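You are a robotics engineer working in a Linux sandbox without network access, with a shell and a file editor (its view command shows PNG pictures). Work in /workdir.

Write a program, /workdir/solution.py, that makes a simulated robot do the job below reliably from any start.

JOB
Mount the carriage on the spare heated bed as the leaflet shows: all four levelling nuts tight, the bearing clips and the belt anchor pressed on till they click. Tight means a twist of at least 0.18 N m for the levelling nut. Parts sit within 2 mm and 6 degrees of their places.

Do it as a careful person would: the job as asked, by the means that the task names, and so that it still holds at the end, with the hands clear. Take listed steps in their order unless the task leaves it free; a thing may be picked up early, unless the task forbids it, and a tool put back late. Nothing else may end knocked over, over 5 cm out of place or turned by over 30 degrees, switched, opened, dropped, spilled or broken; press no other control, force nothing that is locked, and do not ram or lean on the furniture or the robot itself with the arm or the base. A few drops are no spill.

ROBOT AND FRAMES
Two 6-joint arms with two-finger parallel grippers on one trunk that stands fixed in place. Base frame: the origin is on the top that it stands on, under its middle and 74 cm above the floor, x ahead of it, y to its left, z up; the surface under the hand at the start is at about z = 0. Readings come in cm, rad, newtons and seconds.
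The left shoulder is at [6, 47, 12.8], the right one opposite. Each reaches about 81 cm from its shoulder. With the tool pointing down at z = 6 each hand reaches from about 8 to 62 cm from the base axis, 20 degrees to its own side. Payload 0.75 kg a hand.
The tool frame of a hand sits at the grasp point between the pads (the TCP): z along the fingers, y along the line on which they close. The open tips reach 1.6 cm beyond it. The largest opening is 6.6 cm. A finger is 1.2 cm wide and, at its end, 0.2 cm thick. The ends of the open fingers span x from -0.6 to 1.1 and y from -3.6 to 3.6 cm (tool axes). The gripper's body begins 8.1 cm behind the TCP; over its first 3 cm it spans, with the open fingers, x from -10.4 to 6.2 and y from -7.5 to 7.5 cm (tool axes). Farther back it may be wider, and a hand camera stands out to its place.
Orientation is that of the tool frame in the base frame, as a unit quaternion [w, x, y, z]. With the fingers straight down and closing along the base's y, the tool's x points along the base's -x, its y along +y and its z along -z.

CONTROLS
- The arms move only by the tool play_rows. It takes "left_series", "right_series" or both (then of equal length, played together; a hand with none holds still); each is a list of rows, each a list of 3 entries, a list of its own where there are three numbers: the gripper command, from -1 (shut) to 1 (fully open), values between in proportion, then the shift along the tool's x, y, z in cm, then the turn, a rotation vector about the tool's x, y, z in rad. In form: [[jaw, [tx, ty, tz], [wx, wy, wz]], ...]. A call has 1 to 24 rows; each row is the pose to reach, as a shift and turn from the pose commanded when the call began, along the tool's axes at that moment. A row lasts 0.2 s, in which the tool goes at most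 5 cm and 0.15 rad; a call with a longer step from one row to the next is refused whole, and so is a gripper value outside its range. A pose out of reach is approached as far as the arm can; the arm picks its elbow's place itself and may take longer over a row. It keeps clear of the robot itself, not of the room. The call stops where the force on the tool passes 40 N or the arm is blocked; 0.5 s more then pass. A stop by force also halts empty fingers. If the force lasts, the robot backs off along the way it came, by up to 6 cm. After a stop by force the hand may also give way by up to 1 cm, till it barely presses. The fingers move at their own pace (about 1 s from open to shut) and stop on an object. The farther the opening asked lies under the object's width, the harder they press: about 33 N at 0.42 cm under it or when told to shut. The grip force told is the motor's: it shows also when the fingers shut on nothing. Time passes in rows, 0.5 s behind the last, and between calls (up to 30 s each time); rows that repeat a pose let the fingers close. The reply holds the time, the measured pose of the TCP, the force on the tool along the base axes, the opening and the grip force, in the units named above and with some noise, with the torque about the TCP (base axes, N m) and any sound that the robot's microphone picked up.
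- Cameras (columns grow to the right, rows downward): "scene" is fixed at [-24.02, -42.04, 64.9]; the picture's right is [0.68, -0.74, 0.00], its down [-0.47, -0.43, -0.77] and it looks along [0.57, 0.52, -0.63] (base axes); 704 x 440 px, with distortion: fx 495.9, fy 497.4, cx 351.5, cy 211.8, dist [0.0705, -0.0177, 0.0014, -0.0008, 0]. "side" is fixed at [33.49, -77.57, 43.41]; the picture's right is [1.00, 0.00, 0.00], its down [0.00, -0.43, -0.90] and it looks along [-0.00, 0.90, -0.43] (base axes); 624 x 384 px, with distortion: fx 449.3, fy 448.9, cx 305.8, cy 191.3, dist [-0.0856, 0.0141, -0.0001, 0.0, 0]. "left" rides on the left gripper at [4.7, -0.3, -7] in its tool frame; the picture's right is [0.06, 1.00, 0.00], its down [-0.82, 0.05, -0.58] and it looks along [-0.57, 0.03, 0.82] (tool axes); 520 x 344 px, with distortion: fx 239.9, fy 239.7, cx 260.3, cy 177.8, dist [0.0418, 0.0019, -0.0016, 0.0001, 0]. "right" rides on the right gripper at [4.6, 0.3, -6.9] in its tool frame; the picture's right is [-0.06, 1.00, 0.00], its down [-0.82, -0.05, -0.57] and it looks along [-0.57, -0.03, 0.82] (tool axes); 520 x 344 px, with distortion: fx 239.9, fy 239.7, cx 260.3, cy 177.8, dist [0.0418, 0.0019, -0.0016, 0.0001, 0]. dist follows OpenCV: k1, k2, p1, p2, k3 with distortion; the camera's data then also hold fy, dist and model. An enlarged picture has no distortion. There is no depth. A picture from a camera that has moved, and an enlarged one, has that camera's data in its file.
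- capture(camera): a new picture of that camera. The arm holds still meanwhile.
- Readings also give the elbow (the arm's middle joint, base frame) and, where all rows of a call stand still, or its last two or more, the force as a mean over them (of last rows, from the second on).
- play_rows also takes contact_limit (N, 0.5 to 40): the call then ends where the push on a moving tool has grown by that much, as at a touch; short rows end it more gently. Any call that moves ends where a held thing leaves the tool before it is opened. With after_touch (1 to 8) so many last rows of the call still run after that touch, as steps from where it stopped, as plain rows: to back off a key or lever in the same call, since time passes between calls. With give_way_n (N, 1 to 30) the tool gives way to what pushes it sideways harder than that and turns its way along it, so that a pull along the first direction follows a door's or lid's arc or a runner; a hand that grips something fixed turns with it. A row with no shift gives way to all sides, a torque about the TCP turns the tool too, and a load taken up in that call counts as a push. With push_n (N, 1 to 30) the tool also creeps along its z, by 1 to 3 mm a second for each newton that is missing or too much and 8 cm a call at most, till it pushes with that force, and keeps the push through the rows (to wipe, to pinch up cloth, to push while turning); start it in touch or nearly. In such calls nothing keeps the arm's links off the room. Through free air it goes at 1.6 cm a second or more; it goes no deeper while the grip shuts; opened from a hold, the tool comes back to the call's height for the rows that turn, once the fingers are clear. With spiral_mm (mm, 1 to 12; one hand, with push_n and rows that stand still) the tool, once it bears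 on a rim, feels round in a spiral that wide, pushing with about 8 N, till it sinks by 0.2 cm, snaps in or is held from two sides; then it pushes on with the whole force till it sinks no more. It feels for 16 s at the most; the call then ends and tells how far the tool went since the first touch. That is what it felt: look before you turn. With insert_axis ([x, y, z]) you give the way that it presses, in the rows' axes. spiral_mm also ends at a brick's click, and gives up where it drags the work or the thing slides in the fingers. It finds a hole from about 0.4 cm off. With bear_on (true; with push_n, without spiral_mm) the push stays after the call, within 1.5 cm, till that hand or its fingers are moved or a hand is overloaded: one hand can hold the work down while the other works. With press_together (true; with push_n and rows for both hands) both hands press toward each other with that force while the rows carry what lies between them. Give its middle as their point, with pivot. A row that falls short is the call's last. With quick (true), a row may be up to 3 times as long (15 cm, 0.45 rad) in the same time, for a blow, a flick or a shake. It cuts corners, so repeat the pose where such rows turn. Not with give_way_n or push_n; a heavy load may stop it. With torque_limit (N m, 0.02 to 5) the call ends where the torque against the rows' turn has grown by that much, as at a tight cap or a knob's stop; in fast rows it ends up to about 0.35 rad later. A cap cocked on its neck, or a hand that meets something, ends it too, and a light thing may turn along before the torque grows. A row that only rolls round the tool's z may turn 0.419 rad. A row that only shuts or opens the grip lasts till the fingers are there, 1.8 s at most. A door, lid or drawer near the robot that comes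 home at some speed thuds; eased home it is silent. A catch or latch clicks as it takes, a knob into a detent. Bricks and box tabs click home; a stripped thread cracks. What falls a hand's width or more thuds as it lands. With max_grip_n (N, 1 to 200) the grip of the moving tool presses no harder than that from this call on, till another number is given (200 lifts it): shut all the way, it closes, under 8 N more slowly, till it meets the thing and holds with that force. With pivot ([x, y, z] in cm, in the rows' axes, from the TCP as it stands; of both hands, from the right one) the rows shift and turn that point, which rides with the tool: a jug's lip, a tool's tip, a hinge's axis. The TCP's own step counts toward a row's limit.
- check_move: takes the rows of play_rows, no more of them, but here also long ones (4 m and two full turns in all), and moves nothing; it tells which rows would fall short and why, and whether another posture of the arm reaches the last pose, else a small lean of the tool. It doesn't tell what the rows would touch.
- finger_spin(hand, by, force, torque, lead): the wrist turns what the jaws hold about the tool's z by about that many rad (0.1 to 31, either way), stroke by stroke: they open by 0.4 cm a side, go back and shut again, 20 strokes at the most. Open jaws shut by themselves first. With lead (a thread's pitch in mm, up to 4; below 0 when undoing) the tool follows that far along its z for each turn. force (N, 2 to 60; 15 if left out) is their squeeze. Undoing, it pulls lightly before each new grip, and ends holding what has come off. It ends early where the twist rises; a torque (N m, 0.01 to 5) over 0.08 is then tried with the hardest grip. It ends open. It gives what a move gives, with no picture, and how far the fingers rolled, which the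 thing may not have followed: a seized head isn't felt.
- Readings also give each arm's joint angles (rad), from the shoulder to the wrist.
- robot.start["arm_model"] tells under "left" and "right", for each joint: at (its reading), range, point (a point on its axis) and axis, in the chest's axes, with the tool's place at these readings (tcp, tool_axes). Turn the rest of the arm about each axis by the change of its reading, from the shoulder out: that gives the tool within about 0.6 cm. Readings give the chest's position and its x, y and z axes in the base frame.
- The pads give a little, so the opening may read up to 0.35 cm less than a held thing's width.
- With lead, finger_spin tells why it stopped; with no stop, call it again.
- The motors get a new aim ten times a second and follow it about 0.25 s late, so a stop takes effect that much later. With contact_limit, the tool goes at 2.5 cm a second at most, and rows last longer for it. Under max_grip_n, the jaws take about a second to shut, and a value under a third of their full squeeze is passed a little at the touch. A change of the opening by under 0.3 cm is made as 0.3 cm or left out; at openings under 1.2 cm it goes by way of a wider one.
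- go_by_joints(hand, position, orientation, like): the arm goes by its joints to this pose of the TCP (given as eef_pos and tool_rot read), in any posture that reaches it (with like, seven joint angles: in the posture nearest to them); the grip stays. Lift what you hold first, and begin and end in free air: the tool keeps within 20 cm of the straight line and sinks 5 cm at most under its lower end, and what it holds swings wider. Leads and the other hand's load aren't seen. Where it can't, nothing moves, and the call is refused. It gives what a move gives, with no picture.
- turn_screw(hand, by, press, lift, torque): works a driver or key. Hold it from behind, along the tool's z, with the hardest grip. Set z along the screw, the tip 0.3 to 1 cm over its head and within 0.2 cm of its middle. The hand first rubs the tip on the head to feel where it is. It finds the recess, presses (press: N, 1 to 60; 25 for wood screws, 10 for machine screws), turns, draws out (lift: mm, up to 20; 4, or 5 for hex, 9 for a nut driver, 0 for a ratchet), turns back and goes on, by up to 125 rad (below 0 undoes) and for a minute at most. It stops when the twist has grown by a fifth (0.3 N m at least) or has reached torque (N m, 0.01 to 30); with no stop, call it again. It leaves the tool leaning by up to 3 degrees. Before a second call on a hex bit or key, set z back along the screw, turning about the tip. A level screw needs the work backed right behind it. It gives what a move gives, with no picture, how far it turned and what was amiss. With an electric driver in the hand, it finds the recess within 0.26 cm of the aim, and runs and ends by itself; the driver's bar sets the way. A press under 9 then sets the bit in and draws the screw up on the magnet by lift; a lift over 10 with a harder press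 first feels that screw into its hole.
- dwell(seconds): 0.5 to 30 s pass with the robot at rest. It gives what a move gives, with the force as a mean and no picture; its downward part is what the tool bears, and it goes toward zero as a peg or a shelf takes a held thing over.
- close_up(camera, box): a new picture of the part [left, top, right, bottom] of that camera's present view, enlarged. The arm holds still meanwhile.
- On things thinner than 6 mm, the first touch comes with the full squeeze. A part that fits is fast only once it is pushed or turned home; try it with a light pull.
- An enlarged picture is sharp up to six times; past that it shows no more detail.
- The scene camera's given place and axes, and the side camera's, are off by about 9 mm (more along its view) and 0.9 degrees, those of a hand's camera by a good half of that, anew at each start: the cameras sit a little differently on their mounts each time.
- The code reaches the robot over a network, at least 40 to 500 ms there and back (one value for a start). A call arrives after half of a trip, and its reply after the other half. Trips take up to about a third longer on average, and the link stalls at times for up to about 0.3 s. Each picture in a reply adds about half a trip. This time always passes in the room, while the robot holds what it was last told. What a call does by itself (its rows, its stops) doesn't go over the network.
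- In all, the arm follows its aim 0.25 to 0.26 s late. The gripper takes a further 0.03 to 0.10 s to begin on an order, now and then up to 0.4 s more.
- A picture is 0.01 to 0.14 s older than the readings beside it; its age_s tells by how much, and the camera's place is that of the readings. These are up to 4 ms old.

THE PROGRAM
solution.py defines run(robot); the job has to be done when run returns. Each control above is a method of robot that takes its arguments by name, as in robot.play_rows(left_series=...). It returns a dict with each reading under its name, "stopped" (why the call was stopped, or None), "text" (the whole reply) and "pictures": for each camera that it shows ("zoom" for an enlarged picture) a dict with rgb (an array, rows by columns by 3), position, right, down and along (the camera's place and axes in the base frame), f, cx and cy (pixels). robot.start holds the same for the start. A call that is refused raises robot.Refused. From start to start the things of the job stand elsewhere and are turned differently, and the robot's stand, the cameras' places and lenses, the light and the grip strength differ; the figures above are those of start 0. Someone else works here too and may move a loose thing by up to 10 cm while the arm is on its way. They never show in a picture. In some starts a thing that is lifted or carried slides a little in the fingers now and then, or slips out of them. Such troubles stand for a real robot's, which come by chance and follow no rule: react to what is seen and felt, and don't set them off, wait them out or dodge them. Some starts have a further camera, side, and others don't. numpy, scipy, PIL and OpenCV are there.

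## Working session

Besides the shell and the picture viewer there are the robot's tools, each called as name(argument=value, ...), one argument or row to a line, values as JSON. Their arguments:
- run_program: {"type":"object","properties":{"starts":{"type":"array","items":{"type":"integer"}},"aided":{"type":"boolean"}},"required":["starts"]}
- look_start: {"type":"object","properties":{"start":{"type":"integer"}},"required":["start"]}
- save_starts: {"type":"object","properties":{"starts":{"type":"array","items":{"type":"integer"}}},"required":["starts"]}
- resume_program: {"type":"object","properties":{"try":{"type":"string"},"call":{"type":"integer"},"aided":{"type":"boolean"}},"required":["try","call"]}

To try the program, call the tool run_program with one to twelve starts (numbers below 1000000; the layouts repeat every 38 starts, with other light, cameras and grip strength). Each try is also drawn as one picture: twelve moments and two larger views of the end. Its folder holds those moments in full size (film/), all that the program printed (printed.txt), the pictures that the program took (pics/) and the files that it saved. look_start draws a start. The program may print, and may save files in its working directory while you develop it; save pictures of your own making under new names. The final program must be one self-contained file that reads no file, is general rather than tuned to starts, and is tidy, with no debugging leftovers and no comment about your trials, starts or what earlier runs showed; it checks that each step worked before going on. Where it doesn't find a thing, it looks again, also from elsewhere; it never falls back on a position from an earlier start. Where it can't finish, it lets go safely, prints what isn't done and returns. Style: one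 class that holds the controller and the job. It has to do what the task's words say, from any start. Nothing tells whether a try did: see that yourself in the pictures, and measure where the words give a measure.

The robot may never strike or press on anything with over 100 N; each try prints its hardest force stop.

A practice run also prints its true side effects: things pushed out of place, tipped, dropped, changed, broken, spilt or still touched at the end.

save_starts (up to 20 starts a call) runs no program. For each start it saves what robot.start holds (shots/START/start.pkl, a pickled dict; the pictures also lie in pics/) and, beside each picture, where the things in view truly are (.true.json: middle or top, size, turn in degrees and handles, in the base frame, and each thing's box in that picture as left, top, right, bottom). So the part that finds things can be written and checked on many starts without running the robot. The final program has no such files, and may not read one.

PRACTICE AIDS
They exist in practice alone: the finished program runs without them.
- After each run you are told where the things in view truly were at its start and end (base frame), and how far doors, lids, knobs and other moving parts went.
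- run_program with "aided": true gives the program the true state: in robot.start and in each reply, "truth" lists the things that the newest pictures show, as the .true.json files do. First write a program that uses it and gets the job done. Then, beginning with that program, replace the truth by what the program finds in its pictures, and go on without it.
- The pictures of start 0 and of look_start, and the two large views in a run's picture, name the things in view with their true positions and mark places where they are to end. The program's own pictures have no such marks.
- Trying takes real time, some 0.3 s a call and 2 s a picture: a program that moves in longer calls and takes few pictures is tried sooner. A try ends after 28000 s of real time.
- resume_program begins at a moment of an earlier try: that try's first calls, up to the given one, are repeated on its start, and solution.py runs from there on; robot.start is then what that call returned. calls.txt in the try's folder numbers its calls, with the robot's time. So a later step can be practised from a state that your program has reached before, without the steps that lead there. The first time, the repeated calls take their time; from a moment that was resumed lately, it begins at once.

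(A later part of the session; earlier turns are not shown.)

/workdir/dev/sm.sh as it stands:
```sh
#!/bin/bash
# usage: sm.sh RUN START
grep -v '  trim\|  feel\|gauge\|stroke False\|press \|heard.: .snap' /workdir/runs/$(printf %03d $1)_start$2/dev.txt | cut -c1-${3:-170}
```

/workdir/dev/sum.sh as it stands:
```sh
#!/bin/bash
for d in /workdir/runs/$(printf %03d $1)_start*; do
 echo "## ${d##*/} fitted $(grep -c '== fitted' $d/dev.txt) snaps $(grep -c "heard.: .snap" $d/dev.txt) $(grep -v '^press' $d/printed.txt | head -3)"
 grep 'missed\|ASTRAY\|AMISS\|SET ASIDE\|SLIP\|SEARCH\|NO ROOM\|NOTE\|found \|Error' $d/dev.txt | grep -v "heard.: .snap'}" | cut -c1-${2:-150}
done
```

run_program(
  starts=[26,27,28,29,30,31,32,33,34,37,127,48],
)

```text
start 26: the program ran to its end; ended at 2509 s after 1448 calls; force stops 0; side effects: none; picture: runs/043_start26/film.png
truly, at the start (base frame, cm): bed carriage middle [26.4, 35.7, 1.6], turned -23.0 degrees; silicone spacer middle [29.1, -31.7, 0.9], turned -117.0 degrees; linear bearing middle [58.8, -20.0, 0.7], turned -83.0 degrees; silicone spacer middle [51.0, -18.3, 0.9], turned -8.0 degrees; linear bearing middle [54.3, 7.4, 0.7], turned 70.0 degrees; silicone spacer middle [28.6, -15.4, 0.9], turned -12.0 degrees; linear bearing middle [14.5, -10.3, 0.7], turned 112.0 degrees; silicone spacer middle [50.8, -9.7, 0.9], turned -154.0 degrees; linear bearing middle [24.9, -28.1, 0.7], turned -133.0 degrees; levelling nut middle [17.4, 2.4, 0.5], turned -145.0 degrees; levelling nut middle [24.0, -22.6, 0.5], turned -18.0 degrees; levelling nut middle [56.9, -11.7, 0.5], turned 16.0 degrees; levelling nut middle [20.3, -12.3, 0.5], turned 71.0 degrees; bearing clip middle [14.5, 14.8, 1.0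], turned 96.0 degrees; bearing clip middle [52.4, -4.2, 1.0], turned -30.0 degrees; bearing clip middle [43.6, -28.8, 1.0], turned -92.0 degrees
truly, at the end (base frame, cm): bed carriage middle [34.7, 8.1, 3.5], turned -90.0 degrees; silicone spacer middle [42.3, 18.0, 2.0], turned -97.0 degrees; linear bearing middle [31.3, 2.9, 4.0], turned 89.0 degrees; silicone spacer middle [27.3, -2.0, 2.0], turned 35.0 degrees; linear bearing middle [38.0, 13.3, 4.0], turned 90.0 degrees; silicone spacer middle [27.3, 18.0, 2.0], turned 60.0 degrees; linear bearing middle [31.2, 13.4, 4.0], turned 90.0 degrees; silicone spacer middle [42.3, -1.9, 2.0], turned -115.0 degrees; linear bearing middle [38.1, 2.9, 4.0], turned -91.0 degrees; levelling nut middle [42.3, -1.9, 3.8], turned -175.0 degrees; levelling nut middle [27.3, -1.9, 3.8], turned -52.0 degrees; levelling nut middle [42.2, 18.1, 3.8], turned -4.0 degrees; levelling nut middle [27.2, 18.1, 3.8], turned 69.0 degrees; bearing clip middle [38.1, 2.9, 4.3], turned -90.0 degrees; bearing clip middle [38.1, 13.3, 4.3], turned -90.0 degrees; bearing clip middle [31.3, 13.3, 4.3], turned 90.0 degrees
press None stops None

start 27: the program ran to its end; ended at 3589 s after 1921 calls; force stops 0; side effects: none; picture: runs/043_start27/film.png
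truly, at the start (base frame, cm): bed carriage middle [38.9, 36.0, 1.9], turned 86.0 degrees; silicone spacer middle [14.6, -22.4, 0.9], turned 178.0 degrees; linear bearing middle [19.8, 13.0, 0.7], turned 47.0 degrees; silicone spacer middle [57.5, -16.5, 0.9], turned -154.0 degrees; linear bearing middle [23.5, -26.9, 0.7], turned -87.0 degrees; silicone spacer middle [21.1, 3.6, 0.9], turned 142.0 degrees; linear bearing middle [41.2, -20.3, 0.7], turned -106.0 degrees; silicone spacer middle [42.7, -13.5, 0.9], turned 94.0 degrees; linear bearing middle [13.1, 3.4, 0.7], turned 2.0 degrees; levelling nut middle [12.3, 8.3, 0.5], turned -18.0 degrees; levelling nut middle [55.6, -11.5, 0.5], turned 127.0 degrees; levelling nut middle [30.9, -24.1, 0.5], turned 73.0 degrees; levelling nut middle [49.8, -7.1, 0.5], turned 85.0 degrees; bearing clip middle [20.2, -19.2, 1.0], turned -172.0 degrees; bearing clip middle [37.1, -32.4, 1.0], turned -30.0 degrees; bearing clip middle [58.8, -20.9, 1.0], turned 94.0 degrees
truly, at the end (base frame, cm): bed carriage middle [34.8, 8.1, 3.5], turned 90.0 degrees; silicone spacer middle [27.2, -1.9, 2.0], turned 173.0 degrees; linear bearing middle [38.2, 2.9, 4.0], turned -90.0 degrees; silicone spacer middle [42.3, 18.0, 2.0], turned -143.0 degrees; linear bearing middle [38.2, 13.3, 4.0], turned -90.0 degrees; silicone spacer middle [42.3, -2.0, 2.0], turned 157.0 degrees; linear bearing middle [31.4, 2.9, 4.0], turned -90.0 degrees; silicone spacer middle [27.3, 18.0, 2.0], turned 142.0 degrees; linear bearing middle [31.4, 13.3, 4.0], turned -90.0 degrees; levelling nut middle [27.3, 18.1, 3.8], turned -36.0 degrees; levelling nut middle [42.3, 18.0, 3.8], turned 79.0 degrees; levelling nut middle [42.2, -2.0, 3.8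], turned 53.0 degrees; levelling nut middle [27.2, -1.9, 3.8], turned 70.0 degrees; bearing clip middle [31.4, 2.9, 4.3], turned 90.0 degrees; bearing clip middle [31.4, 13.3, 4.3], turned 90.0 degrees; bearing clip middle [38.2, 13.3, 4.3], turned 90.0 degrees
Not done: no anchor could be picked up. Still to be mounted: {'anchor': 1}
press None stops None

start 28: the program ran to its end; ended at 2199 s after 1310 calls; force stops 1, the hardest at 40 N; side effects: none; picture: runs/043_start28/film.png
truly, at the start (base frame, cm): bed carriage middle [26.8, 42.1, 1.9], turned -117.0 degrees; silicone spacer middle [37.2, -27.3, 0.9], turned -59.0 degrees; linear bearing middle [44.1, 16.6, 0.7], turned 81.0 degrees; silicone spacer middle [14.9, -0.7, 0.9], turned 40.0 degrees; linear bearing middle [48.1, 3.5, 0.7], turned -91.0 degrees; silicone spacer middle [11.9, 17.3, 0.9], turned -33.0 degrees; linear bearing middle [26.0, -26.9, 0.7], turned 58.0 degrees; silicone spacer middle [6.4, 5.6, 0.9], turned -139.0 degrees; linear bearing middle [44.8, -1.5, 0.7], turned -151.0 degrees; levelling nut middle [44.4, -24.7, 0.5], turned -167.0 degrees; levelling nut middle [6.6, -11.4, 0.5], turned 72.0 degrees; levelling nut middle [45.3, -8.4, 0.5], turned 95.0 degrees; levelling nut middle [36.9, -5.8, 0.5], turned -40.0 degrees; bearing clip middle [43.5, 6.8, 1.0], turned 113.0 degrees; bearing clip middle [11.5, 5.9, 1.0], turned 52.0 degrees; bearing clip middle [55.1, -14.8, 1.0], turned -46.0 degrees
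truly, at the end (base frame, cm): bed carriage middle [29.7, 13.1, 3.5], turned 90.0 degrees; silicone spacer middle [37.2, 3.0, 2.0], turned -13.0 degrees; linear bearing middle [33.1, 8.0, 4.0], turned -90.0 degrees; silicone spacer middle [22.2, 3.1, 2.0], turned 35.0 degrees; linear bearing middle [33.1, 18.3, 4.0], turned 90.0 degrees; silicone spacer middle [22.2, 23.0, 2.0], turned -27.0 degrees; linear bearing middle [26.3, 18.4, 4.0], turned 90.0 degrees; silicone spacer middle [37.2, 23.1, 2.0], turned 173.0 degrees; linear bearing middle [26.3, 7.9, 4.0], turned -90.0 degrees; levelling nut middle [37.2, 3.1, 3.8], turned -152.0 degrees; levelling nut middle [22.2, 23.1, 3.8], turned 57.0 degrees; levelling nut middle [22.2, 3.1, 3.8], turned 78.0 degrees; levelling nut middle [37.2, 23.1, 3.8], turned -130.0 degrees; bearing clip middle [26.3, 18.3, 4.3], turned 90.0 degrees; bearing clip middle [33.1, 7.9, 4.3], turned -90.0 degrees; bearing clip middle [33.1, 18.3, 4.3], turned -90.0 degrees
press None stops 1, the hardest at 40 N

start 29: the program ran to its end; ended at 2956 s after 1829 calls; force stops 0; side effects: none; picture: runs/043_start29/film.png
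truly, at the start (base frame, cm): bed carriage middle [30.4, 49.6, 1.9], turned 128.0 degrees; silicone spacer middle [25.3, -9.7, 0.9], turned -164.0 degrees; linear bearing middle [12.9, -5.6, 0.7], turned -131.0 degrees; silicone spacer middle [19.0, 12.5, 0.9], turned 117.0 degrees; linear bearing middle [55.5, -13.3, 0.7], turned -62.0 degrees; silicone spacer middle [51.8, -1.5, 0.9], turned -125.0 degrees; linear bearing middle [8.4, 0.8, 0.7], turned -75.0 degrees; silicone spacer middle [46.8, 11.1, 0.9], turned 85.0 degrees; linear bearing middle [46.8, -19.5, 0.7], turned -149.0 degrees; levelling nut middle [19.6, -9.5, 0.5], turned -90.0 degrees; levelling nut middle [19.9, 6.8, 0.5], turned 172.0 degrees; levelling nut middle [51.4, 15.7, 0.5], turned 161.0 degrees; levelling nut middle [50.5, 4.8, 0.5], turned -114.0 degrees; bearing clip middle [62.4, -10.6, 1.0], turned 48.0 degrees; bearing clip middle [45.9, -7.5, 1.0], turned 66.0 degrees; bearing clip middle [26.2, -0.1, 1.0], turned 102.0 degrees
truly, at the end (base frame, cm): bed carriage middle [34.7, 18.1, 3.5], turned 90.0 degrees; silicone spacer middle [27.3, 8.0, 2.0], turned -163.0 degrees; linear bearing middle [38.1, 12.9, 4.0], turned 89.0 degrees; silicone spacer middle [42.2, 8.1, 2.0], turned -51.0 degrees; linear bearing middle [31.2, 13.0, 4.0], turned 90.0 degrees; silicone spacer middle [42.2, 28.1, 2.0], turned 126.0 degrees; linear bearing middle [38.0, 23.3, 4.0], turned -90.0 degrees; silicone spacer middle [27.3, 28.1, 2.0], turned 32.0 degrees; linear bearing middle [31.3, 23.3, 4.0], turned -90.0 degrees; levelling nut middle [27.2, 8.1, 3.8], turned -119.0 degrees; levelling nut middle [42.2, 8.1, 3.8], turned -37.0 degrees; levelling nut middle [27.2, 28.1, 3.8],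 turned -149.0 degrees; levelling nut middle [42.2, 28.1, 3.8], turned 138.0 degrees; bearing clip middle [38.1, 23.3, 4.3], turned -90.0 degrees; bearing clip middle [31.3, 12.9, 4.3], turned -90.0 degrees; bearing clip middle [38.1, 12.9, 4.3], turned -90.0 degrees
press None stops None

start 30: the program ran to its end; ended at 2847 s after 1433 calls; force stops 0; side effects: none; picture: runs/043_start30/film.png
truly, at the start (base frame, cm): bed carriage middle [34.6, 50.3, 1.8], turned -34.0 degrees; silicone spacer middle [12.6, -0.6, 0.9], turned -17.0 degrees; linear bearing middle [57.2, -5.2, 0.7], turned 19.0 degrees; silicone spacer middle [36.3, -7.7, 0.9], turned -144.0 degrees; linear bearing middle [39.1, -0.2, 0.7], turned 32.0 degrees; silicone spacer middle [21.8, -0.7, 0.9], turned 83.0 degrees; linear bearing middle [4.1, -8.9, 0.7], turned 144.0 degrees; silicone spacer middle [45.1, -19.4, 0.9], turned -47.0 degrees; linear bearing middle [14.2, -16.2, 0.7], turned -158.0 degrees; levelling nut middle [9.4, 13.7, 0.5], turned 159.0 degrees; levelling nut middle [44.5, -2.1, 0.5], turned 47.0 degrees; levelling nut middle [43.6, 29.7, 0.5], turned 97.0 degrees; levelling nut middle [37.0, -16.8, 0.5], turned -123.0 degrees; bearing clip middle [16.5, 20.3, 1.0], turned 34.0 degrees; bearing clip middle [46.9, 8.9, 1.0], turned 108.0 degrees; bearing clip middle [54.3, -13.8, 1.0], turned -84.0 degrees
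truly, at the end (base frame, cm): bed carriage middle [29.7, 18.1, 3.5], turned -90.0 degrees; silicone spacer middle [22.2, 28.1, 2.0], turned -23.0 degrees; linear bearing middle [33.0, 23.4, 4.0], turned 90.0 degrees; silicone spacer middle [37.2, 28.0, 2.0], turned 173.0 degrees; linear bearing middle [33.0, 13.0, 4.0], turned 90.0 degrees; silicone spacer middle [37.2, 8.1, 2.0], turned -97.0 degrees; linear bearing middle [26.2, 12.9, 4.0], turned 90.0 degrees; linear bearing middle [26.2, 23.4, 4.0], turned -91.0 degrees; levelling nut middle [37.2, 8.0, 3.8], turned -114.0 degrees; levelling nut middle [37.3, 28.0, 3.8], turned -115.0 degrees; levelling nut middle [22.3, 28.1, 3.8], turned 37.0 degrees; levelling nut middle [22.2, 8.1, 3.8], turned -132.0 degrees; bearing clip middle [33.1, 12.9, 4.3], turned -90.0 degrees; bearing clip middle [26.3, 23.3, 4.3], turned -90.0 degrees; bearing clip middle [33.1, 23.3, 4.3], turned -90.0 degrees; bearing clip middle [26.3, 12.9, 4.3], turned 90.0 degrees
press None stops None

start 31: the program ran to its end; ended at 2474 s after 1492 calls; force stops 0; side effects: none; picture: runs/043_start31/film.png
truly, at the start (base frame, cm): bed carriage middle [31.6, 41.3, 1.8], turned -141.0 degrees; silicone spacer middle [27.9, -31.8, 0.9], turned 103.0 degrees; linear bearing middle [48.6, 5.2, 0.7], turned -73.0 degrees; silicone spacer middle [4.2, -16.2, 0.9], turned -32.0 degrees; linear bearing middle [43.4, -7.6, 0.7], turned -47.0 degrees; silicone spacer middle [57.6, -23.1, 0.9], turned -150.0 degrees; linear bearing middle [45.9, -22.6, 0.7], turned -38.0 degrees; silicone spacer middle [18.7, -22.6, 0.9], turned 8.0 degrees; linear bearing middle [35.0, -32.9, 0.7], turned -92.0 degrees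; levelling nut middle [53.1, 19.3, 0.5], turned -89.0 degrees; levelling nut middle [45.0, -15.4, 0.5], turned -125.0 degrees; levelling nut middle [28.6, -26.2, 0.5], turned -33.0 degrees; levelling nut middle [17.6, -9.8, 0.5], turned -82.0 degrees; bearing clip middle [33.2, -6.3, 1.0], turned -112.0 degrees; bearing clip middle [53.8, -10.5, 1.0], turned 133.0 degrees; bearing clip middle [29.9, -16.9, 1.0], turned 136.0 degrees
truly, at the end (base frame, cm): bed carriage middle [34.7, 8.1, 3.5], turned 90.0 degrees; silicone spacer middle [27.2, -2.0, 2.0], turned 127.0 degrees; linear bearing middle [38.1, 2.9, 4.0], turned -90.0 degrees; silicone spacer middle [27.2, 18.1, 2.0], turned 8.0 degrees; linear bearing middle [31.3, 2.9, 4.0], turned -90.0 degrees; silicone spacer middle [42.3, -2.0, 2.0], turned -106.0 degrees; linear bearing middle [31.3, 13.4, 4.0], turned 90.0 degrees; silicone spacer middle [42.3, 18.0, 2.0], turned -8.0 degrees; linear bearing middle [38.1, 13.4, 4.0], turned -91.0 degrees; levelling nut middle [27.3, 18.1, 3.8], turned -86.0 degrees; levelling nut middle [42.3, 18.1, 3.8], turned -173.0 degrees; levelling nut middle [27.3, -1.9, 3.8], turned -51.0 degrees; levelling nut middle [42.3, -1.9, 3.8], turned -129.0 degrees; bearing clip middle [31.3, 2.9, 4.3], turned -90.0 degrees; bearing clip middle [38.1, 13.3, 4.3], turned 90.0 degrees; bearing clip middle [38.1, 2.9, 4.3], turned 90.0 degrees
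press None stops None

start 32: the program ran to its end; ended at 2254 s after 1486 calls; force stops 0; side effects: none; picture: runs/043_start32/film.png
truly, at the start (base frame, cm): bed carriage middle [31.0, 40.6, 1.8], turned -84.0 degrees; silicone spacer middle [41.9, -29.3, 0.9], turned -96.0 degrees; linear bearing middle [51.4, 16.0, 0.7], turned -76.0 degrees; silicone spacer middle [51.3, -2.1, 0.9], turned -71.0 degrees; linear bearing middle [14.5, -9.8, 0.7], turned -138.0 degrees; silicone spacer middle [29.4, -14.4, 0.9], turned -95.0 degrees; linear bearing middle [24.0, -7.2, 0.7], turned -2.0 degrees; silicone spacer middle [43.7, -23.2, 0.9], turned 60.0 degrees; linear bearing middle [41.0, -7.8, 0.7], turned -19.0 degrees; levelling nut middle [48.1, -7.0, 0.5], turned 56.0 degrees; levelling nut middle [11.5, -18.4, 0.5], turned -5.0 degrees; levelling nut middle [60.4, -23.2, 0.5], turned 76.0 degrees; levelling nut middle [19.7, -21.1, 0.5], turned -173.0 degrees; bearing clip middle [49.8, 7.3, 1.0], turned 121.0 degrees; bearing clip middle [21.0, -2.1, 1.0], turned -169.0 degrees; bearing clip middle [9.1, -1.0, 1.0], turned -74.0 degrees
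truly, at the end (base frame, cm): bed carriage middle [34.7, 8.0, 3.5], turned -90.0 degrees; silicone spacer middle [27.2, -2.1, 2.0], turned -53.0 degrees; linear bearing middle [38.1, 13.2, 4.0], turned -90.0 degrees; silicone spacer middle [42.2, 17.9, 2.0], turned -97.0 degrees; linear bearing middle [38.0, 2.9, 4.0], turned 90.0 degrees; silicone spacer middle [27.3, 18.0, 2.0], turned -82.0 degrees; linear bearing middle [31.3, 13.3, 4.0], turned 90.0 degrees; silicone spacer middle [42.2, -2.1, 2.0], turned 113.0 degrees; linear bearing middle [31.2, 2.8, 4.0], turned 90.0 degrees; levelling nut middle [27.2, -2.0, 3.8], turned 42.0 degrees; levelling nut middle [27.2, 18.0, 3.8], turned -17.0 degrees; levelling nut middle [42.2, 18.0, 3.8], turned 65.0 degrees; levelling nut middle [42.2, -2.0, 3.8], turned 72.0 degrees; bearing clip middle [38.1, 13.2, 4.3], turned -90.0 degrees; bearing clip middle [31.3, 13.2, 4.3], turned -90.0 degrees; bearing clip middle [31.3, 2.8, 4.3], turned -90.0 degrees
press None stops None

start 33: the program ran to its end; ended at 2407 s after 1511 calls; force stops 0; side effects: none; picture: runs/043_start33/film.png
truly, at the start (base frame, cm): bed carriage middle [31.4, 39.3, 1.8], turned 88.0 degrees; silicone spacer middle [31.5, -28.8, 0.9], turned 15.0 degrees; linear bearing middle [25.6, -24.9, 0.7], turned 38.0 degrees; silicone spacer middle [44.3, -13.6, 0.9], turned 177.0 degrees; linear bearing middle [20.1, -21.0, 0.7], turned -43.0 degrees; silicone spacer middle [21.7, 5.2, 0.9], turned -92.0 degrees; linear bearing middle [15.5, -1.0, 0.7], turned -134.0 degrees; silicone spacer middle [43.8, -8.6, 0.9], turned -12.0 degrees; linear bearing middle [11.8, -29.0, 0.7], turned 137.0 degrees; levelling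 nut middle [52.4, -14.4, 0.5], turned 66.0 degrees; levelling nut middle [50.9, -5.3, 0.5], turned 9.0 degrees; levelling nut middle [51.4, 2.1, 0.5], turned -32.0 degrees; levelling nut middle [47.9, 21.9, 0.5], turned -84.0 degrees; bearing clip middle [48.8, 14.5, 1.0], turned 162.0 degrees; bearing clip middle [48.4, 7.9, 1.0], turned 31.0 degrees; bearing clip middle [20.4, -26.6, 1.0], turned 107.0 degrees
truly, at the end (base frame, cm): bed carriage middle [34.7, 8.1, 3.5], turned -90.0 degrees; silicone spacer middle [27.2, -1.9, 2.0], turned 38.0 degrees; linear bearing middle [31.2, 13.4, 4.0], turned 90.0 degrees; silicone spacer middle [42.3, 18.1, 2.0], turned 157.0 degrees; linear bearing middle [38.0, 13.4, 4.0], turned -90.0 degrees; silicone spacer middle [27.2, 18.1, 2.0], turned -84.0 degrees; linear bearing middle [38.1, 3.0, 4.0], turned 90.0 degrees; silicone spacer middle [42.3, -1.9, 2.0], turned 8.0 degrees; linear bearing middle [31.2, 2.9, 4.0], turned 90.0 degrees; levelling nut middle [42.2, -1.9, 3.8], turned 49.0 degrees; levelling nut middle [27.2, -1.9, 3.8], turned -9.0 degrees; levelling nut middle [42.2, 18.1, 3.8], turned 166.0 degrees; levelling nut middle [27.2, 18.1, 3.8], turned 161.0 degrees; bearing clip middle [38.1, 2.9, 4.3], turned 90.0 degrees; bearing clip middle [31.3, 2.9, 4.3], turned -90.0 degrees; bearing clip middle [31.3, 13.3, 4.3], turned -90.0 degrees
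press None stops None

start 34: the program ran to its end; ended at 2898 s after 1503 calls; force stops 1, the hardest at 40 N; side effects: none; picture: runs/043_start34/film.png
truly, at the start (base frame, cm): bed carriage middle [27.7, 36.6, 1.6], turned 157.0 degrees; silicone spacer middle [16.4, -2.2, 0.9], turned -54.0 degrees; linear bearing middle [52.4, 11.4, 0.7], turned -38.0 degrees; silicone spacer middle [41.7, -7.6, 0.9], turned 22.0 degrees; linear bearing middle [50.7, -10.0, 0.7], turned 63.0 degrees; silicone spacer middle [14.3, -15.6, 0.9], turned 31.0 degrees; linear bearing middle [44.8, -21.1, 0.7], turned 6.0 degrees; silicone spacer middle [49.0, -28.8, 0.9], turned 106.0 degrees; linear bearing middle [23.5, -7.9, 0.7], turned -44.0 degrees; levelling nut middle [12.9, -23.7, 0.5], turned 169.0 degrees; levelling nut middle [50.0, 4.8, 0.5], turned -48.0 degrees; levelling nut middle [52.1, -18.5, 0.5], turned -157.0 degrees; levelling nut middle [50.0, -4.4, 0.5], turned 175.0 degrees; bearing clip middle [16.7, 10.4, 1.0], turned -17.0 degrees; bearing clip middle [48.2, 16.9, 1.0], turned -161.0 degrees; bearing clip middle [28.4, -20.4, 1.0], turned -135.0 degrees
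truly, at the end (base frame, cm): bed carriage middle [34.7, 8.1, 3.5], turned 90.0 degrees; silicone spacer middle [27.2, 18.1, 2.0], turned -22.0 degrees; linear bearing middle [38.0, 13.3, 4.0], turned -90.0 degrees; silicone spacer middle [42.2, 18.0, 2.0], turned -7.0 degrees; linear bearing middle [31.2, 2.9, 4.0], turned 90.0 degrees; silicone spacer middle [42.2, -2.0, 2.0], turned 37.0 degrees; linear bearing middle [38.0, 2.9, 4.0], turned -90.0 degrees; silicone spacer middle [27.3, -1.9, 2.0], turned 127.0 degrees; linear bearing middle [31.3, 13.3, 4.0], turned -90.0 degrees; levelling nut middle [42.2, -2.0, 3.8], turned 140.0 degrees; levelling nut middle [42.2, 18.0, 3.8], turned -102.0 degrees; levelling nut middle [27.2, 18.0, 3.8], turned -100.0 degrees; levelling nut middle [27.2, -2.0, 3.8], turned 84.0 degrees; bearing clip middle [38.1, 13.3, 4.3], turned 90.0 degrees; bearing clip middle [38.1, 2.9, 4.3], turned 90.0 degrees; bearing clip middle [31.3, 2.9, 4.3], turned -90.0 degrees
press None stops 1, the hardest at 40 N

start 37: the program ran to its end; ended at 2916 s after 1484 calls; force stops 0; side effects: none; picture: runs/043_start37/film.png
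truly, at the start (base frame, cm): bed carriage middle [37.4, 40.5, 1.8], turned 93.0 degrees; silicone spacer middle [19.7, 6.8, 0.9], turned -172.0 degrees; linear bearing middle [46.1, -17.1, 0.7], turned 108.0 degrees; silicone spacer middle [41.1, -15.7, 0.9], turned 49.0 degrees; linear bearing middle [30.6, -7.5, 0.7], turned 73.0 degrees; silicone spacer middle [9.2, -6.4, 0.9], turned 22.0 degrees; linear bearing middle [19.6, 14.6, 0.7], turned -55.0 degrees; silicone spacer middle [16.5, -15.1, 0.9], turned -149.0 degrees; linear bearing middle [47.8, 1.1, 0.7], turned -111.0 degrees; levelling nut middle [54.2, -11.2, 0.5], turned -68.0 degrees; levelling nut middle [19.9, -3.0, 0.5], turned -120.0 degrees; levelling nut middle [48.7, 7.3, 0.5], turned 43.0 degrees; levelling nut middle [51.5, -24.4, 0.5], turned 71.0 degrees; bearing clip middle [54.0, -18.2, 1.0], turned 124.0 degrees; bearing clip middle [43.0, -22.5, 1.0], turned 131.0 degrees; bearing clip middle [60.8, -25.4, 1.0], turned 177.0 degrees
truly, at the end (base frame, cm): bed carriage middle [34.7, 8.1, 3.5], turned 90.0 degrees; silicone spacer middle [42.2, -2.0, 2.0], turned -159.0 degrees; linear bearing middle [31.3, 2.9, 4.0], turned 90.0 degrees; silicone spacer middle [42.2, 18.0, 2.0], turned 37.0 degrees; linear bearing middle [31.3, 13.4, 4.0], turned 90.0 degrees; silicone spacer middle [27.2, 18.1, 2.0], turned -1.0 degrees; linear bearing middle [38.1, 3.0, 4.0], turned 90.0 degrees; silicone spacer middle [27.2, -2.0, 2.0], turned -163.0 degrees; linear bearing middle [38.1, 13.3, 4.0], turned -91.0 degrees; levelling nut middle [42.2, 18.0, 3.8], turned 31.0 degrees; levelling nut middle [42.2, -2.0, 3.8], turned -176.0 degrees; levelling nut middle [27.2, 18.0, 3.8],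 turned 120.0 degrees; levelling nut middle [27.2, -2.0, 3.8], turned 14.0 degrees; bearing clip middle [31.3, 2.9, 4.3], turned 90.0 degrees; bearing clip middle [38.1, 2.9, 4.3], turned 90.0 degrees; bearing clip middle [38.1, 13.3, 4.3], turned 90.0 degrees
press None stops None

start 127: the program ran to its end; ended at 3143 s after 1915 calls; force stops 0; side effects: none; picture: runs/043_start127/film.png
truly, at the start (base frame, cm): bed carriage middle [25.1, 36.4, 1.5], turned 76.0 degrees; silicone spacer middle [51.8, 3.1, 0.9], turned 178.0 degrees; linear bearing middle [21.1, 15.2, 0.7], turned 141.0 degrees; silicone spacer middle [36.8, -33.3, 0.9], turned -143.0 degrees; linear bearing middle [46.7, -2.1, 0.7], turned 106.0 degrees; silicone spacer middle [42.4, -23.1, 0.9], turned -4.0 degrees; linear bearing middle [47.3, 3.0, 0.7], turned 130.0 degrees; silicone spacer middle [25.5, -9.1, 0.9], turned 115.0 degrees; linear bearing middle [56.0, -16.0, 0.7], turned -153.0 degrees; levelling nut middle [55.4, -24.2, 0.5], turned 176.0 degrees; levelling nut middle [48.7, -20.0, 0.5], turned -110.0 degrees; levelling nut middle [51.3, 9.2, 0.5], turned -73.0 degrees; levelling nut middle [47.8, -10.2, 0.5], turned -74.0 degrees; bearing clip middle [19.9, -26.2, 1.0], turned 25.0 degrees; bearing clip middle [30.0, -19.3, 1.0], turned -136.0 degrees; bearing clip middle [53.0, -3.8, 1.0], turned 162.0 degrees
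truly, at the end (base frame, cm): bed carriage middle [33.5, 8.1, 3.9], turned 90.0 degrees; silicone spacer middle [40.9, 18.0, 2.0], turned 91.0 degrees; linear bearing middle [21.1, 15.2, 0.7], turned 141.0 degrees; silicone spacer middle [41.0, -2.0, 2.0], turned -67.0 degrees; linear bearing middle [46.7, -2.1, 0.7], turned 106.0 degrees; linear bearing middle [47.3, 3.0, 0.7], turned 130.0 degrees; silicone spacer middle [25.9, 18.0, 2.6], turned 159.0 degrees; linear bearing middle [56.0, -16.0, 0.7], turned -153.0 degrees; levelling nut middle [26.1, -2.1, 4.4], turned -149.0 degrees; levelling nut middle [29.5, -2.2, 2.1], turned -104.0 degrees; levelling nut middle [26.0, 17.9, 4.4], turned -115.0 degrees; levelling nut middle [41.1, -2.0, 3.8], turned -77.0 degrees; bearing clip middle [19.9, -26.2, 1.0], turned 25.0 degrees; bearing clip middle [30.0, -19.3, 1.0], turned -136.0 degrees; bearing clip middle [53.0, -3.8, 1.0], turned 162.0 degrees; bearing clip middle [26.6, -28.0, 1.0], turned 73.0 degrees
Not done: no nut could be picked up. Still to be mounted: {'nut': 2, 'bearing': 4, 'clip': 4, 'anchor': 1}
press None stops None

start 48: the program ran to its end; ended at 2968 s after 1696 calls; force stops 0; side effects: none; picture: runs/043_start48/film.png
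truly, at the start (base frame, cm): bed carriage middle [31.1, 37.5, 1.7], turned 34.0 degrees; silicone spacer middle [48.2, 16.1, 0.9], turned -92.0 degrees; linear bearing middle [37.3, 21.6, 0.7], turned 94.0 degrees; silicone spacer middle [43.5, -25.8, 0.9], turned 126.0 degrees; linear bearing middle [9.6, -22.1, 0.7], turned -96.0 degrees; silicone spacer middle [44.3, -21.4, 0.9], turned -95.0 degrees; linear bearing middle [48.5, -19.7, 0.7], turned 166.0 degrees; silicone spacer middle [18.6, 5.4, 0.9], turned 105.0 degrees; linear bearing middle [44.0, -6.8, 0.7], turned -132.0 degrees; levelling nut middle [23.8, -20.6, 0.5], turned 41.0 degrees; levelling nut middle [30.9, -30.3, 0.5], turned -51.0 degrees; levelling nut middle [32.0, -8.6, 0.5], turned -50.0 degrees; levelling nut middle [52.3, 1.4, 0.5], turned 78.0 degrees; bearing clip middle [48.9, -8.9, 1.0], turned -84.0 degrees; bearing clip middle [64.2, -25.3, 1.0], turned 69.0 degrees; bearing clip middle [21.7, -8.4, 1.0], turned -112.0 degrees
truly, at the end (base frame, cm): bed carriage middle [34.7, 8.1, 3.5], turned -90.0 degrees; silicone spacer middle [27.2, 18.0, 2.0], turned -112.0 degrees; linear bearing middle [38.0, 13.4, 4.0], turned 90.0 degrees; silicone spacer middle [42.2, 18.0, 2.0], turned 124.0 degrees; linear bearing middle [38.0, 2.9, 4.0], turned 90.0 degrees; silicone spacer middle [27.2, -2.0, 2.0], turned -53.0 degrees; linear bearing middle [31.2, 13.4, 4.0], turned -90.0 degrees; silicone spacer middle [42.2, -2.0, 2.0], turned 113.0 degrees; linear bearing middle [31.3, 2.9, 4.0], turned -90.0 degrees; levelling nut middle [42.2, 18.1, 3.8], turned 91.0 degrees; levelling nut middle [27.2, -1.9, 3.8], turned -54.0 degrees; levelling nut middle [42.2, -1.9, 3.8],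 turned -82.0 degrees; levelling nut middle [27.2, 18.1, 3.8], turned 83.0 degrees; bearing clip middle [31.3, 13.3, 4.3], turned 90.0 degrees; bearing clip middle [31.3, 2.9, 4.3], turned 90.0 degrees; bearing clip middle [38.1, 13.3, 4.3], turned 90.0 degrees
press None stops None
```

```bash
cd /workdir; dev/sum.sh 43 130 | cut -c1-150 | head -90
```

```text
## 043_start127 fitted 7 snaps 0 Not done: no nut could be picked up. Still to be mounted: {'nut': 2, 'bearing': 4, 'clip': 4, 'anchor': 1}
[451 702s] NOTE play_rows {'stopped': 'stopped in row 2 (left hand): the held thing left the tool; the commanded pose is now the m
[712 1125s] AMISS nut
[913 1397s] SET ASIDE nut
[1126 1662s] SET ASIDE nut
[1381 1976s] AMISS nut
[1394 2009s] SEARCH nut
[1422 2066s] SEARCH nut
[1453 2137s] SEARCH nut
[1480 2195s] SEARCH nut
[1509 2257s] SEARCH nut
[1537 2314s] SEARCH nut
[1568 2385s] SEARCH nut
[1595 2444s] SEARCH nut
[1624 2505s] SEARCH nut
[1652 2564s] SEARCH nut
[1683 2635s] SEARCH nut
[1710 2693s] SEARCH nut
[1739 2756s] SEARCH nut
[1767 2814s] SEARCH nut
[1798 2885s] SEARCH nut
[1825 2943s] SEARCH nut
[1854 3006s] SEARCH nut
[1882 3064s] SEARCH nut
    raise RuntimeError(f"no {kind} could be picked up")
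RuntimeError: no nut could be picked up
## 043_start26 fitted 18 snaps 5 
[782 1387s] NOTE play_rows {'stopped': 'stopped in row 2 (right hand): the held thing left the tool; the commanded pose is now the
## 043_start27 fitted 17 snaps 4 Not done: no anchor could be picked up. Still to be mounted: {'anchor': 1}
[1400 2367s] SEARCH anchor
[1428 2430s] SEARCH anchor
[1459 2506s] SEARCH anchor
[1486 2568s] SEARCH anchor
[1515 2635s] SEARCH anchor
[1543 2698s] SEARCH anchor
[1574 2774s] SEARCH anchor
[1601 2837s] SEARCH anchor
[1630 2904s] SEARCH anchor
[1658 2967s] SEARCH anchor
[1689 3042s] SEARCH anchor
[1716 3105s] SEARCH anchor
[1745 3172s] SEARCH anchor
[1773 3235s] SEARCH anchor
[1804 3311s] SEARCH anchor
[1831 3375s] SEARCH anchor
[1860 3442s] SEARCH anchor
[1888 3505s] SEARCH anchor
    raise RuntimeError(f"no {kind} could be picked up")
RuntimeError: no anchor could be picked up
## 043_start28 fitted 18 snaps 5 
[128 247s] NOTE play_rows {'stopped': 'stopped in row 2 (left hand): the force on the tool passed its limit at 40 N (the readings 
## 043_start29 fitted 18 snaps 5 
[395 630s] SET ASIDE spacer
## 043_start30 fitted 18 snaps 5 
## 043_start31 fitted 18 snaps 5 
[613 1060s] NOTE play_rows {'stopped': 'stopped in row 2 (right hand): the held thing left the tool; the commanded pose is now the
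## 043_start32 fitted 18 snaps 5 
[925 1475s] AMISS bearing
[942 1497s] SET ASIDE bearing
## 043_start33 fitted 18 snaps 5 
## 043_start34 fitted 18 snaps 5 
[222 432s] ASTRAY [-0.39  0.51  0.04] 0.28671900866842465
[266 519s] NOTE play_rows {'stopped': 'stopped in row 2 (left hand): the force on the tool passed its limit at 40 N (the readings 
[653 1274s] SEARCH nut
## 043_start37 fitted 18 snaps 5 
## 043_start48 fitted 18 snaps 5 
[1523 2656s] SEARCH clip
```

```bash
cd /workdir; dev/sm.sh 43 127 150 | awk -F'[][]' '$2+0>=280 && $2+0<=930' | cut -c1-140
```

```text
[294 452s] picked nut [ 47.47 -10.16   0.08] [0.16 0.02 2.15] 3.26 right (-10, 0) [0. 0. 0.] [-0.15 -0.18  0.13]
[308 471s] stop 0.96 [0. 0.] [-0.12 -0.06 -0.95]
[322 491s] sight nut 0.93/279 [-0.01  0.04  0.52  0.22  0.28 -0.  ]
[335 509s]   grip [ 0.24 -0.06  2.26] 3.26
[339 518s] sight nut 0.83/265 [ -0.06   0.05   0.43   0.32   0.49 -89.2 ]
[355 539s]   grip [ 0.22 -0.    1.82] 3.23
[363 553s] sight nut 0.88/273 [ -0.06   0.04   0.36   0.11   0.64 -89.2 ]
[370 563s]   grip [0.33 0.03 1.89] 3.23
[378 577s] sight nut 0.84/259 [ -0.05   0.02   0.32   0.23   0.43 -89.2 ]
[381 582s]   grip [0.18 0.04 2.12] 3.26
[385 592s] sight nut 0.82/272 [ -0.07   0.06   0.24   0.03   0.59 -89.2 ]
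[388 597s]   grip [ 0.23 -0.01  1.98] 3.26
[392 606s] sight nut 0.85/267 [ -0.01  -0.     0.18   0.14   0.42 -89.2 ]
[394 609s]   grip [ 0.39 -0.03  1.88] 3.2
[398 620s] sight nut 0.83/266 [ -0.01   0.01   0.14   0.34   0.47 -89.2 ]
[401 625s]   grip [0.38 0.01 2.22] 3.26
[405 635s] sight nut 0.87/263 [  0.02   0.01   0.08   0.07   0.56 -89.2 ]
[410 642s]   grip [ 0.39 -0.03  1.86] 3.26
[412 643s] stroke True [ 0.39 -0.04  1.81] -2.48 3.26 [-0.06, 0.21, -0.17]
[417 648s] sight nut 0.80/248 [ -0.01   0.     0.07   0.05   0.7  -89.2 ]
[423 656s]   grip [0.12 0.03 2.01] 3.23
[435 672s] tighten [0.11 0.14 0.15 0.29 0.3  0.41] 0.45 0.03599999999999981 3.23
[437 675s] == fitted nut
[451 702s] NOTE play_rows {'stopped': 'stopped in row 2 (left hand): the held thing left the tool; the commanded pose is now the measured on
[453 704s] picked nut [50.97  9.19  0.03] [0.24 0.12 2.06] 3.2 left (-10, 0) [0. 0. 0.] [-0.18 -0.04  0.06]
[469 728s] stop 0.95 [0. 0.] [ 0.03  0.   -0.97]
[484 750s] sight nut 0.85/274 [-0.05 -0.01  0.5  -0.17 -0.69 -0.  ]
[490 758s]   grip [ 0.33 -0.07  1.9 ] 3.23
[494 767s] sight nut 0.81/275 [ -0.08   0.     0.45   0.83   0.08 -89.2 ]
[495 770s]   grip [ 0.32 -0.09  1.96] 3.26
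[499 779s] sight nut 0.80/274 [ -0.05   0.     0.38   0.63  -0.37 -89.2 ]
[500 781s]   grip [0.22 0.01 2.06] 3.26
[504 791s] sight nut 0.82/273 [ -0.03  -0.01   0.32   0.6   -0.4  -89.2 ]
[506 794s]   grip [0.17 0.04 2.17] 3.23
[510 803s] sight nut 0.84/284 [ -0.02   0.09   0.25   0.87  -0.09 -89.2 ]
[515 810s]   grip [0.28 0.05 2.  ] 3.23
[519 820s] sight nut 0.80/269 [ -0.03   0.07   0.22   0.41  -0.25 -89.2 ]
[520 822s]   grip [0.26 0.03 2.07] 3.26
[524 833s] sight nut 0.78/262 [ -0.07   0.05   0.16   0.39  -0.1  -89.2 ]
[525 835s]   grip [ 0.34 -0.01  2.13] 3.26
[527 841s] stroke True [0.21 0.08 2.18] -2.54 3.26 [-0.11, -0.03, -0.11]
[530 845s] sight nut 0.81/256 [  0.01  -0.     0.06   0.72  -0.87 -89.19]
[536 854s]   grip [ 0.24 -0.01  1.89] 3.26
[546 866s] tighten [0.12 0.17 0.22 0.24 0.32] 0.37 0.028000000000000025 3.26
[548 869s] == fitted nut
[562 894s] picked nut [ 55.03 -24.18   0.1 ] [0.33 0.   2.11] 3.26 right (0, 0) [0. 0. 0.] [0.02 0.01 0.21]
[580 920s] stop 0.94 [0. 0.] [ 0.09 -0.03 -0.94]
[595 943s] sight nut 0.82/254 [-0.01  0.03  0.45  0.12  0.52 -0.  ]
[601 951s]   grip [0.3  0.01 1.9 ] 3.23
[605 961s] sight nut 0.82/282 [  0.02   0.03   0.42  -0.21   0.66 -89.2 ]
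[611 970s]   grip [0.71 0.02 2.05] 3.26
[613 972s] stroke True [ 0.74 -0.05  2.03] -1.72 3.26 [-0.31, -0.01, 0.02]
[616 975s] sight nut 0.79/241 [ -0.07   0.04   0.37  -0.3    0.7  -89.2 ]
[618 979s]   grip [ 0.15 -0.    2.13] 3.23
[638 1004s] tighten [-0.01 -0.05 -0.01  0.04  0.03  0.02  0.    0.03  0.05 -0.04] -0.02 0.0040000000000000036 3.2
[641 1007s] sight nut 0.81/251 [ -0.06   0.03   0.37  -0.27   0.68 -89.2 ]
[642 1009s]   grip [0.2  0.01 2.11] 3.26
[646 1021s] sight nut 0.80/257 [ -0.07   0.03   0.32  -0.21   0.68 -89.2 ]
[647 1023s]   grip [ 0.29 -0.01  2.13] 3.26
[651 1033s] sight nut 0.81/252 [ -0.03   0.03   0.25  -0.15   0.57 -89.2 ]
[654 1038s]   grip [ 0.3  -0.08  1.89] 3.26
[658 1048s] sight nut 0.76/256 [ -0.03  -0.07   0.76   1.37   1.95 -89.19]
[661 1052s]   grip [ 0.21 -0.    2.13] 3.23
[665 1063s] sight nut 0.84/258 [  0.08   0.22   0.71   2.12   1.09 -89.2 ]
[670 1070s]   grip [0.25 0.04 1.98] 3.26
[674 1081s] sight nut 0.82/257 [  0.16   0.49   0.64   2.22   1.01 -89.2 ]
[677 1086s]   grip [0.39 0.01 1.98] 3.26
[679 1090s] stroke True [-0.4  -0.03  2.03] 0.8 3.26 [-0.13, 0.08, -0.1]
[682 1094s] sight nut 0.07/24 [  0.15   0.53   0.76  -0.48   0.   -89.2 ]
[684 1096s] sight nut 0.09/30 [  0.09   0.57   0.65   0.82   0.36 -89.2 ]
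[686 1097s] sight nut 0.09/29 [  0.14   0.52   0.8    0.     0.65 -89.2 ]
[688 1099s] sight nut 0.08/27 [  0.13   0.54   0.74  -0.48   0.93 -89.19]
[690 1101s] sight nut 0.09/28 [  0.15   0.49   0.82  -0.22   0.75 -89.2 ]
[692 1103s] sight nut 0.10/33 [  0.06   0.51   0.63  -0.07  -0.25 -89.2 ]
[700 1112s] sight nut 0.07/23 [-0.1  -0.06  0.43 -0.48  1.5   0.01]
[702 1114s] sight nut 0.07/22 [-0.13 -0.04  0.4   0.11  0.64 -0.  ]
[704 1116s] sight nut 0.09/27 [-0.02  0.08  0.38 -0.03  0.29 -0.  ]
[706 1118s] sight nut 0.08/24 [-0.09 -0.1   0.5  -0.2   1.01  0.  ]
[708 1119s] sight nut 0.08/26 [-0.11 -0.06  0.46 -0.29  1.17  0.  ]
[710 1121s] sight nut 0.08/25 [-0.1  -0.08  0.49  0.09  0.57 -0.  ]
[712 1125s] AMISS nut
[739 1177s] picked nut [ 48.27 -19.93   0.13] [ 0.36 -0.02  1.97] 3.23 right (0, 0) [0. 0. 0.] [0.04 0.05 0.07]
[756 1200s] stop 1.84 [0. 0.] [-0.15 -0.01 -1.84]
[766 1212s] stop 1.78 [-0.02  0.  ] [-0.08  0.12 -1.78]
[776 1224s] stop 1.80 [-0.02 -0.02] [-0.16 -0.05 -1.8 ]
[786 1237s] stop 1.72 [-0.02 -0.02] [-0.13 -0.07 -1.72]
[805 1261s] stop 1.73 [-0.02 -0.02] [-0.04  0.01 -1.73]
[817 1276s] stop 1.78 [-0.06 -0.02] [-0.12 -0.   -1.78]
[829 1292s] stop 1.79 [-0.06 -0.04] [-0.04 -0.01 -1.79]
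[842 1308s] stop 1.78 [-0.08 -0.02] [ 0.01 -0.01 -1.78]
[853 1321s] stop 1.78 [-0.1  0. ] [ 0.06  0.13 -1.78]
[863 1334s] stop 1.86 [-0.08 -0.1 ] [-0.05 -0.01 -1.86]
[873 1346s] stop 1.79 [-0.1  -0.08] [ 0.01  0.01 -1.79]
[887 1364s] stop 1.84 [-0.12 -0.08] [-0.1   0.15 -1.84]
[901 1381s] stop 1.82 [-0.12 -0.08] [-0.08  0.15 -1.82]
[910 1392s] stop 1.87 [-0.12 -0.1 ] [ 0.08 -0.05 -1.87]
[913 1397s] SET ASIDE nut
```

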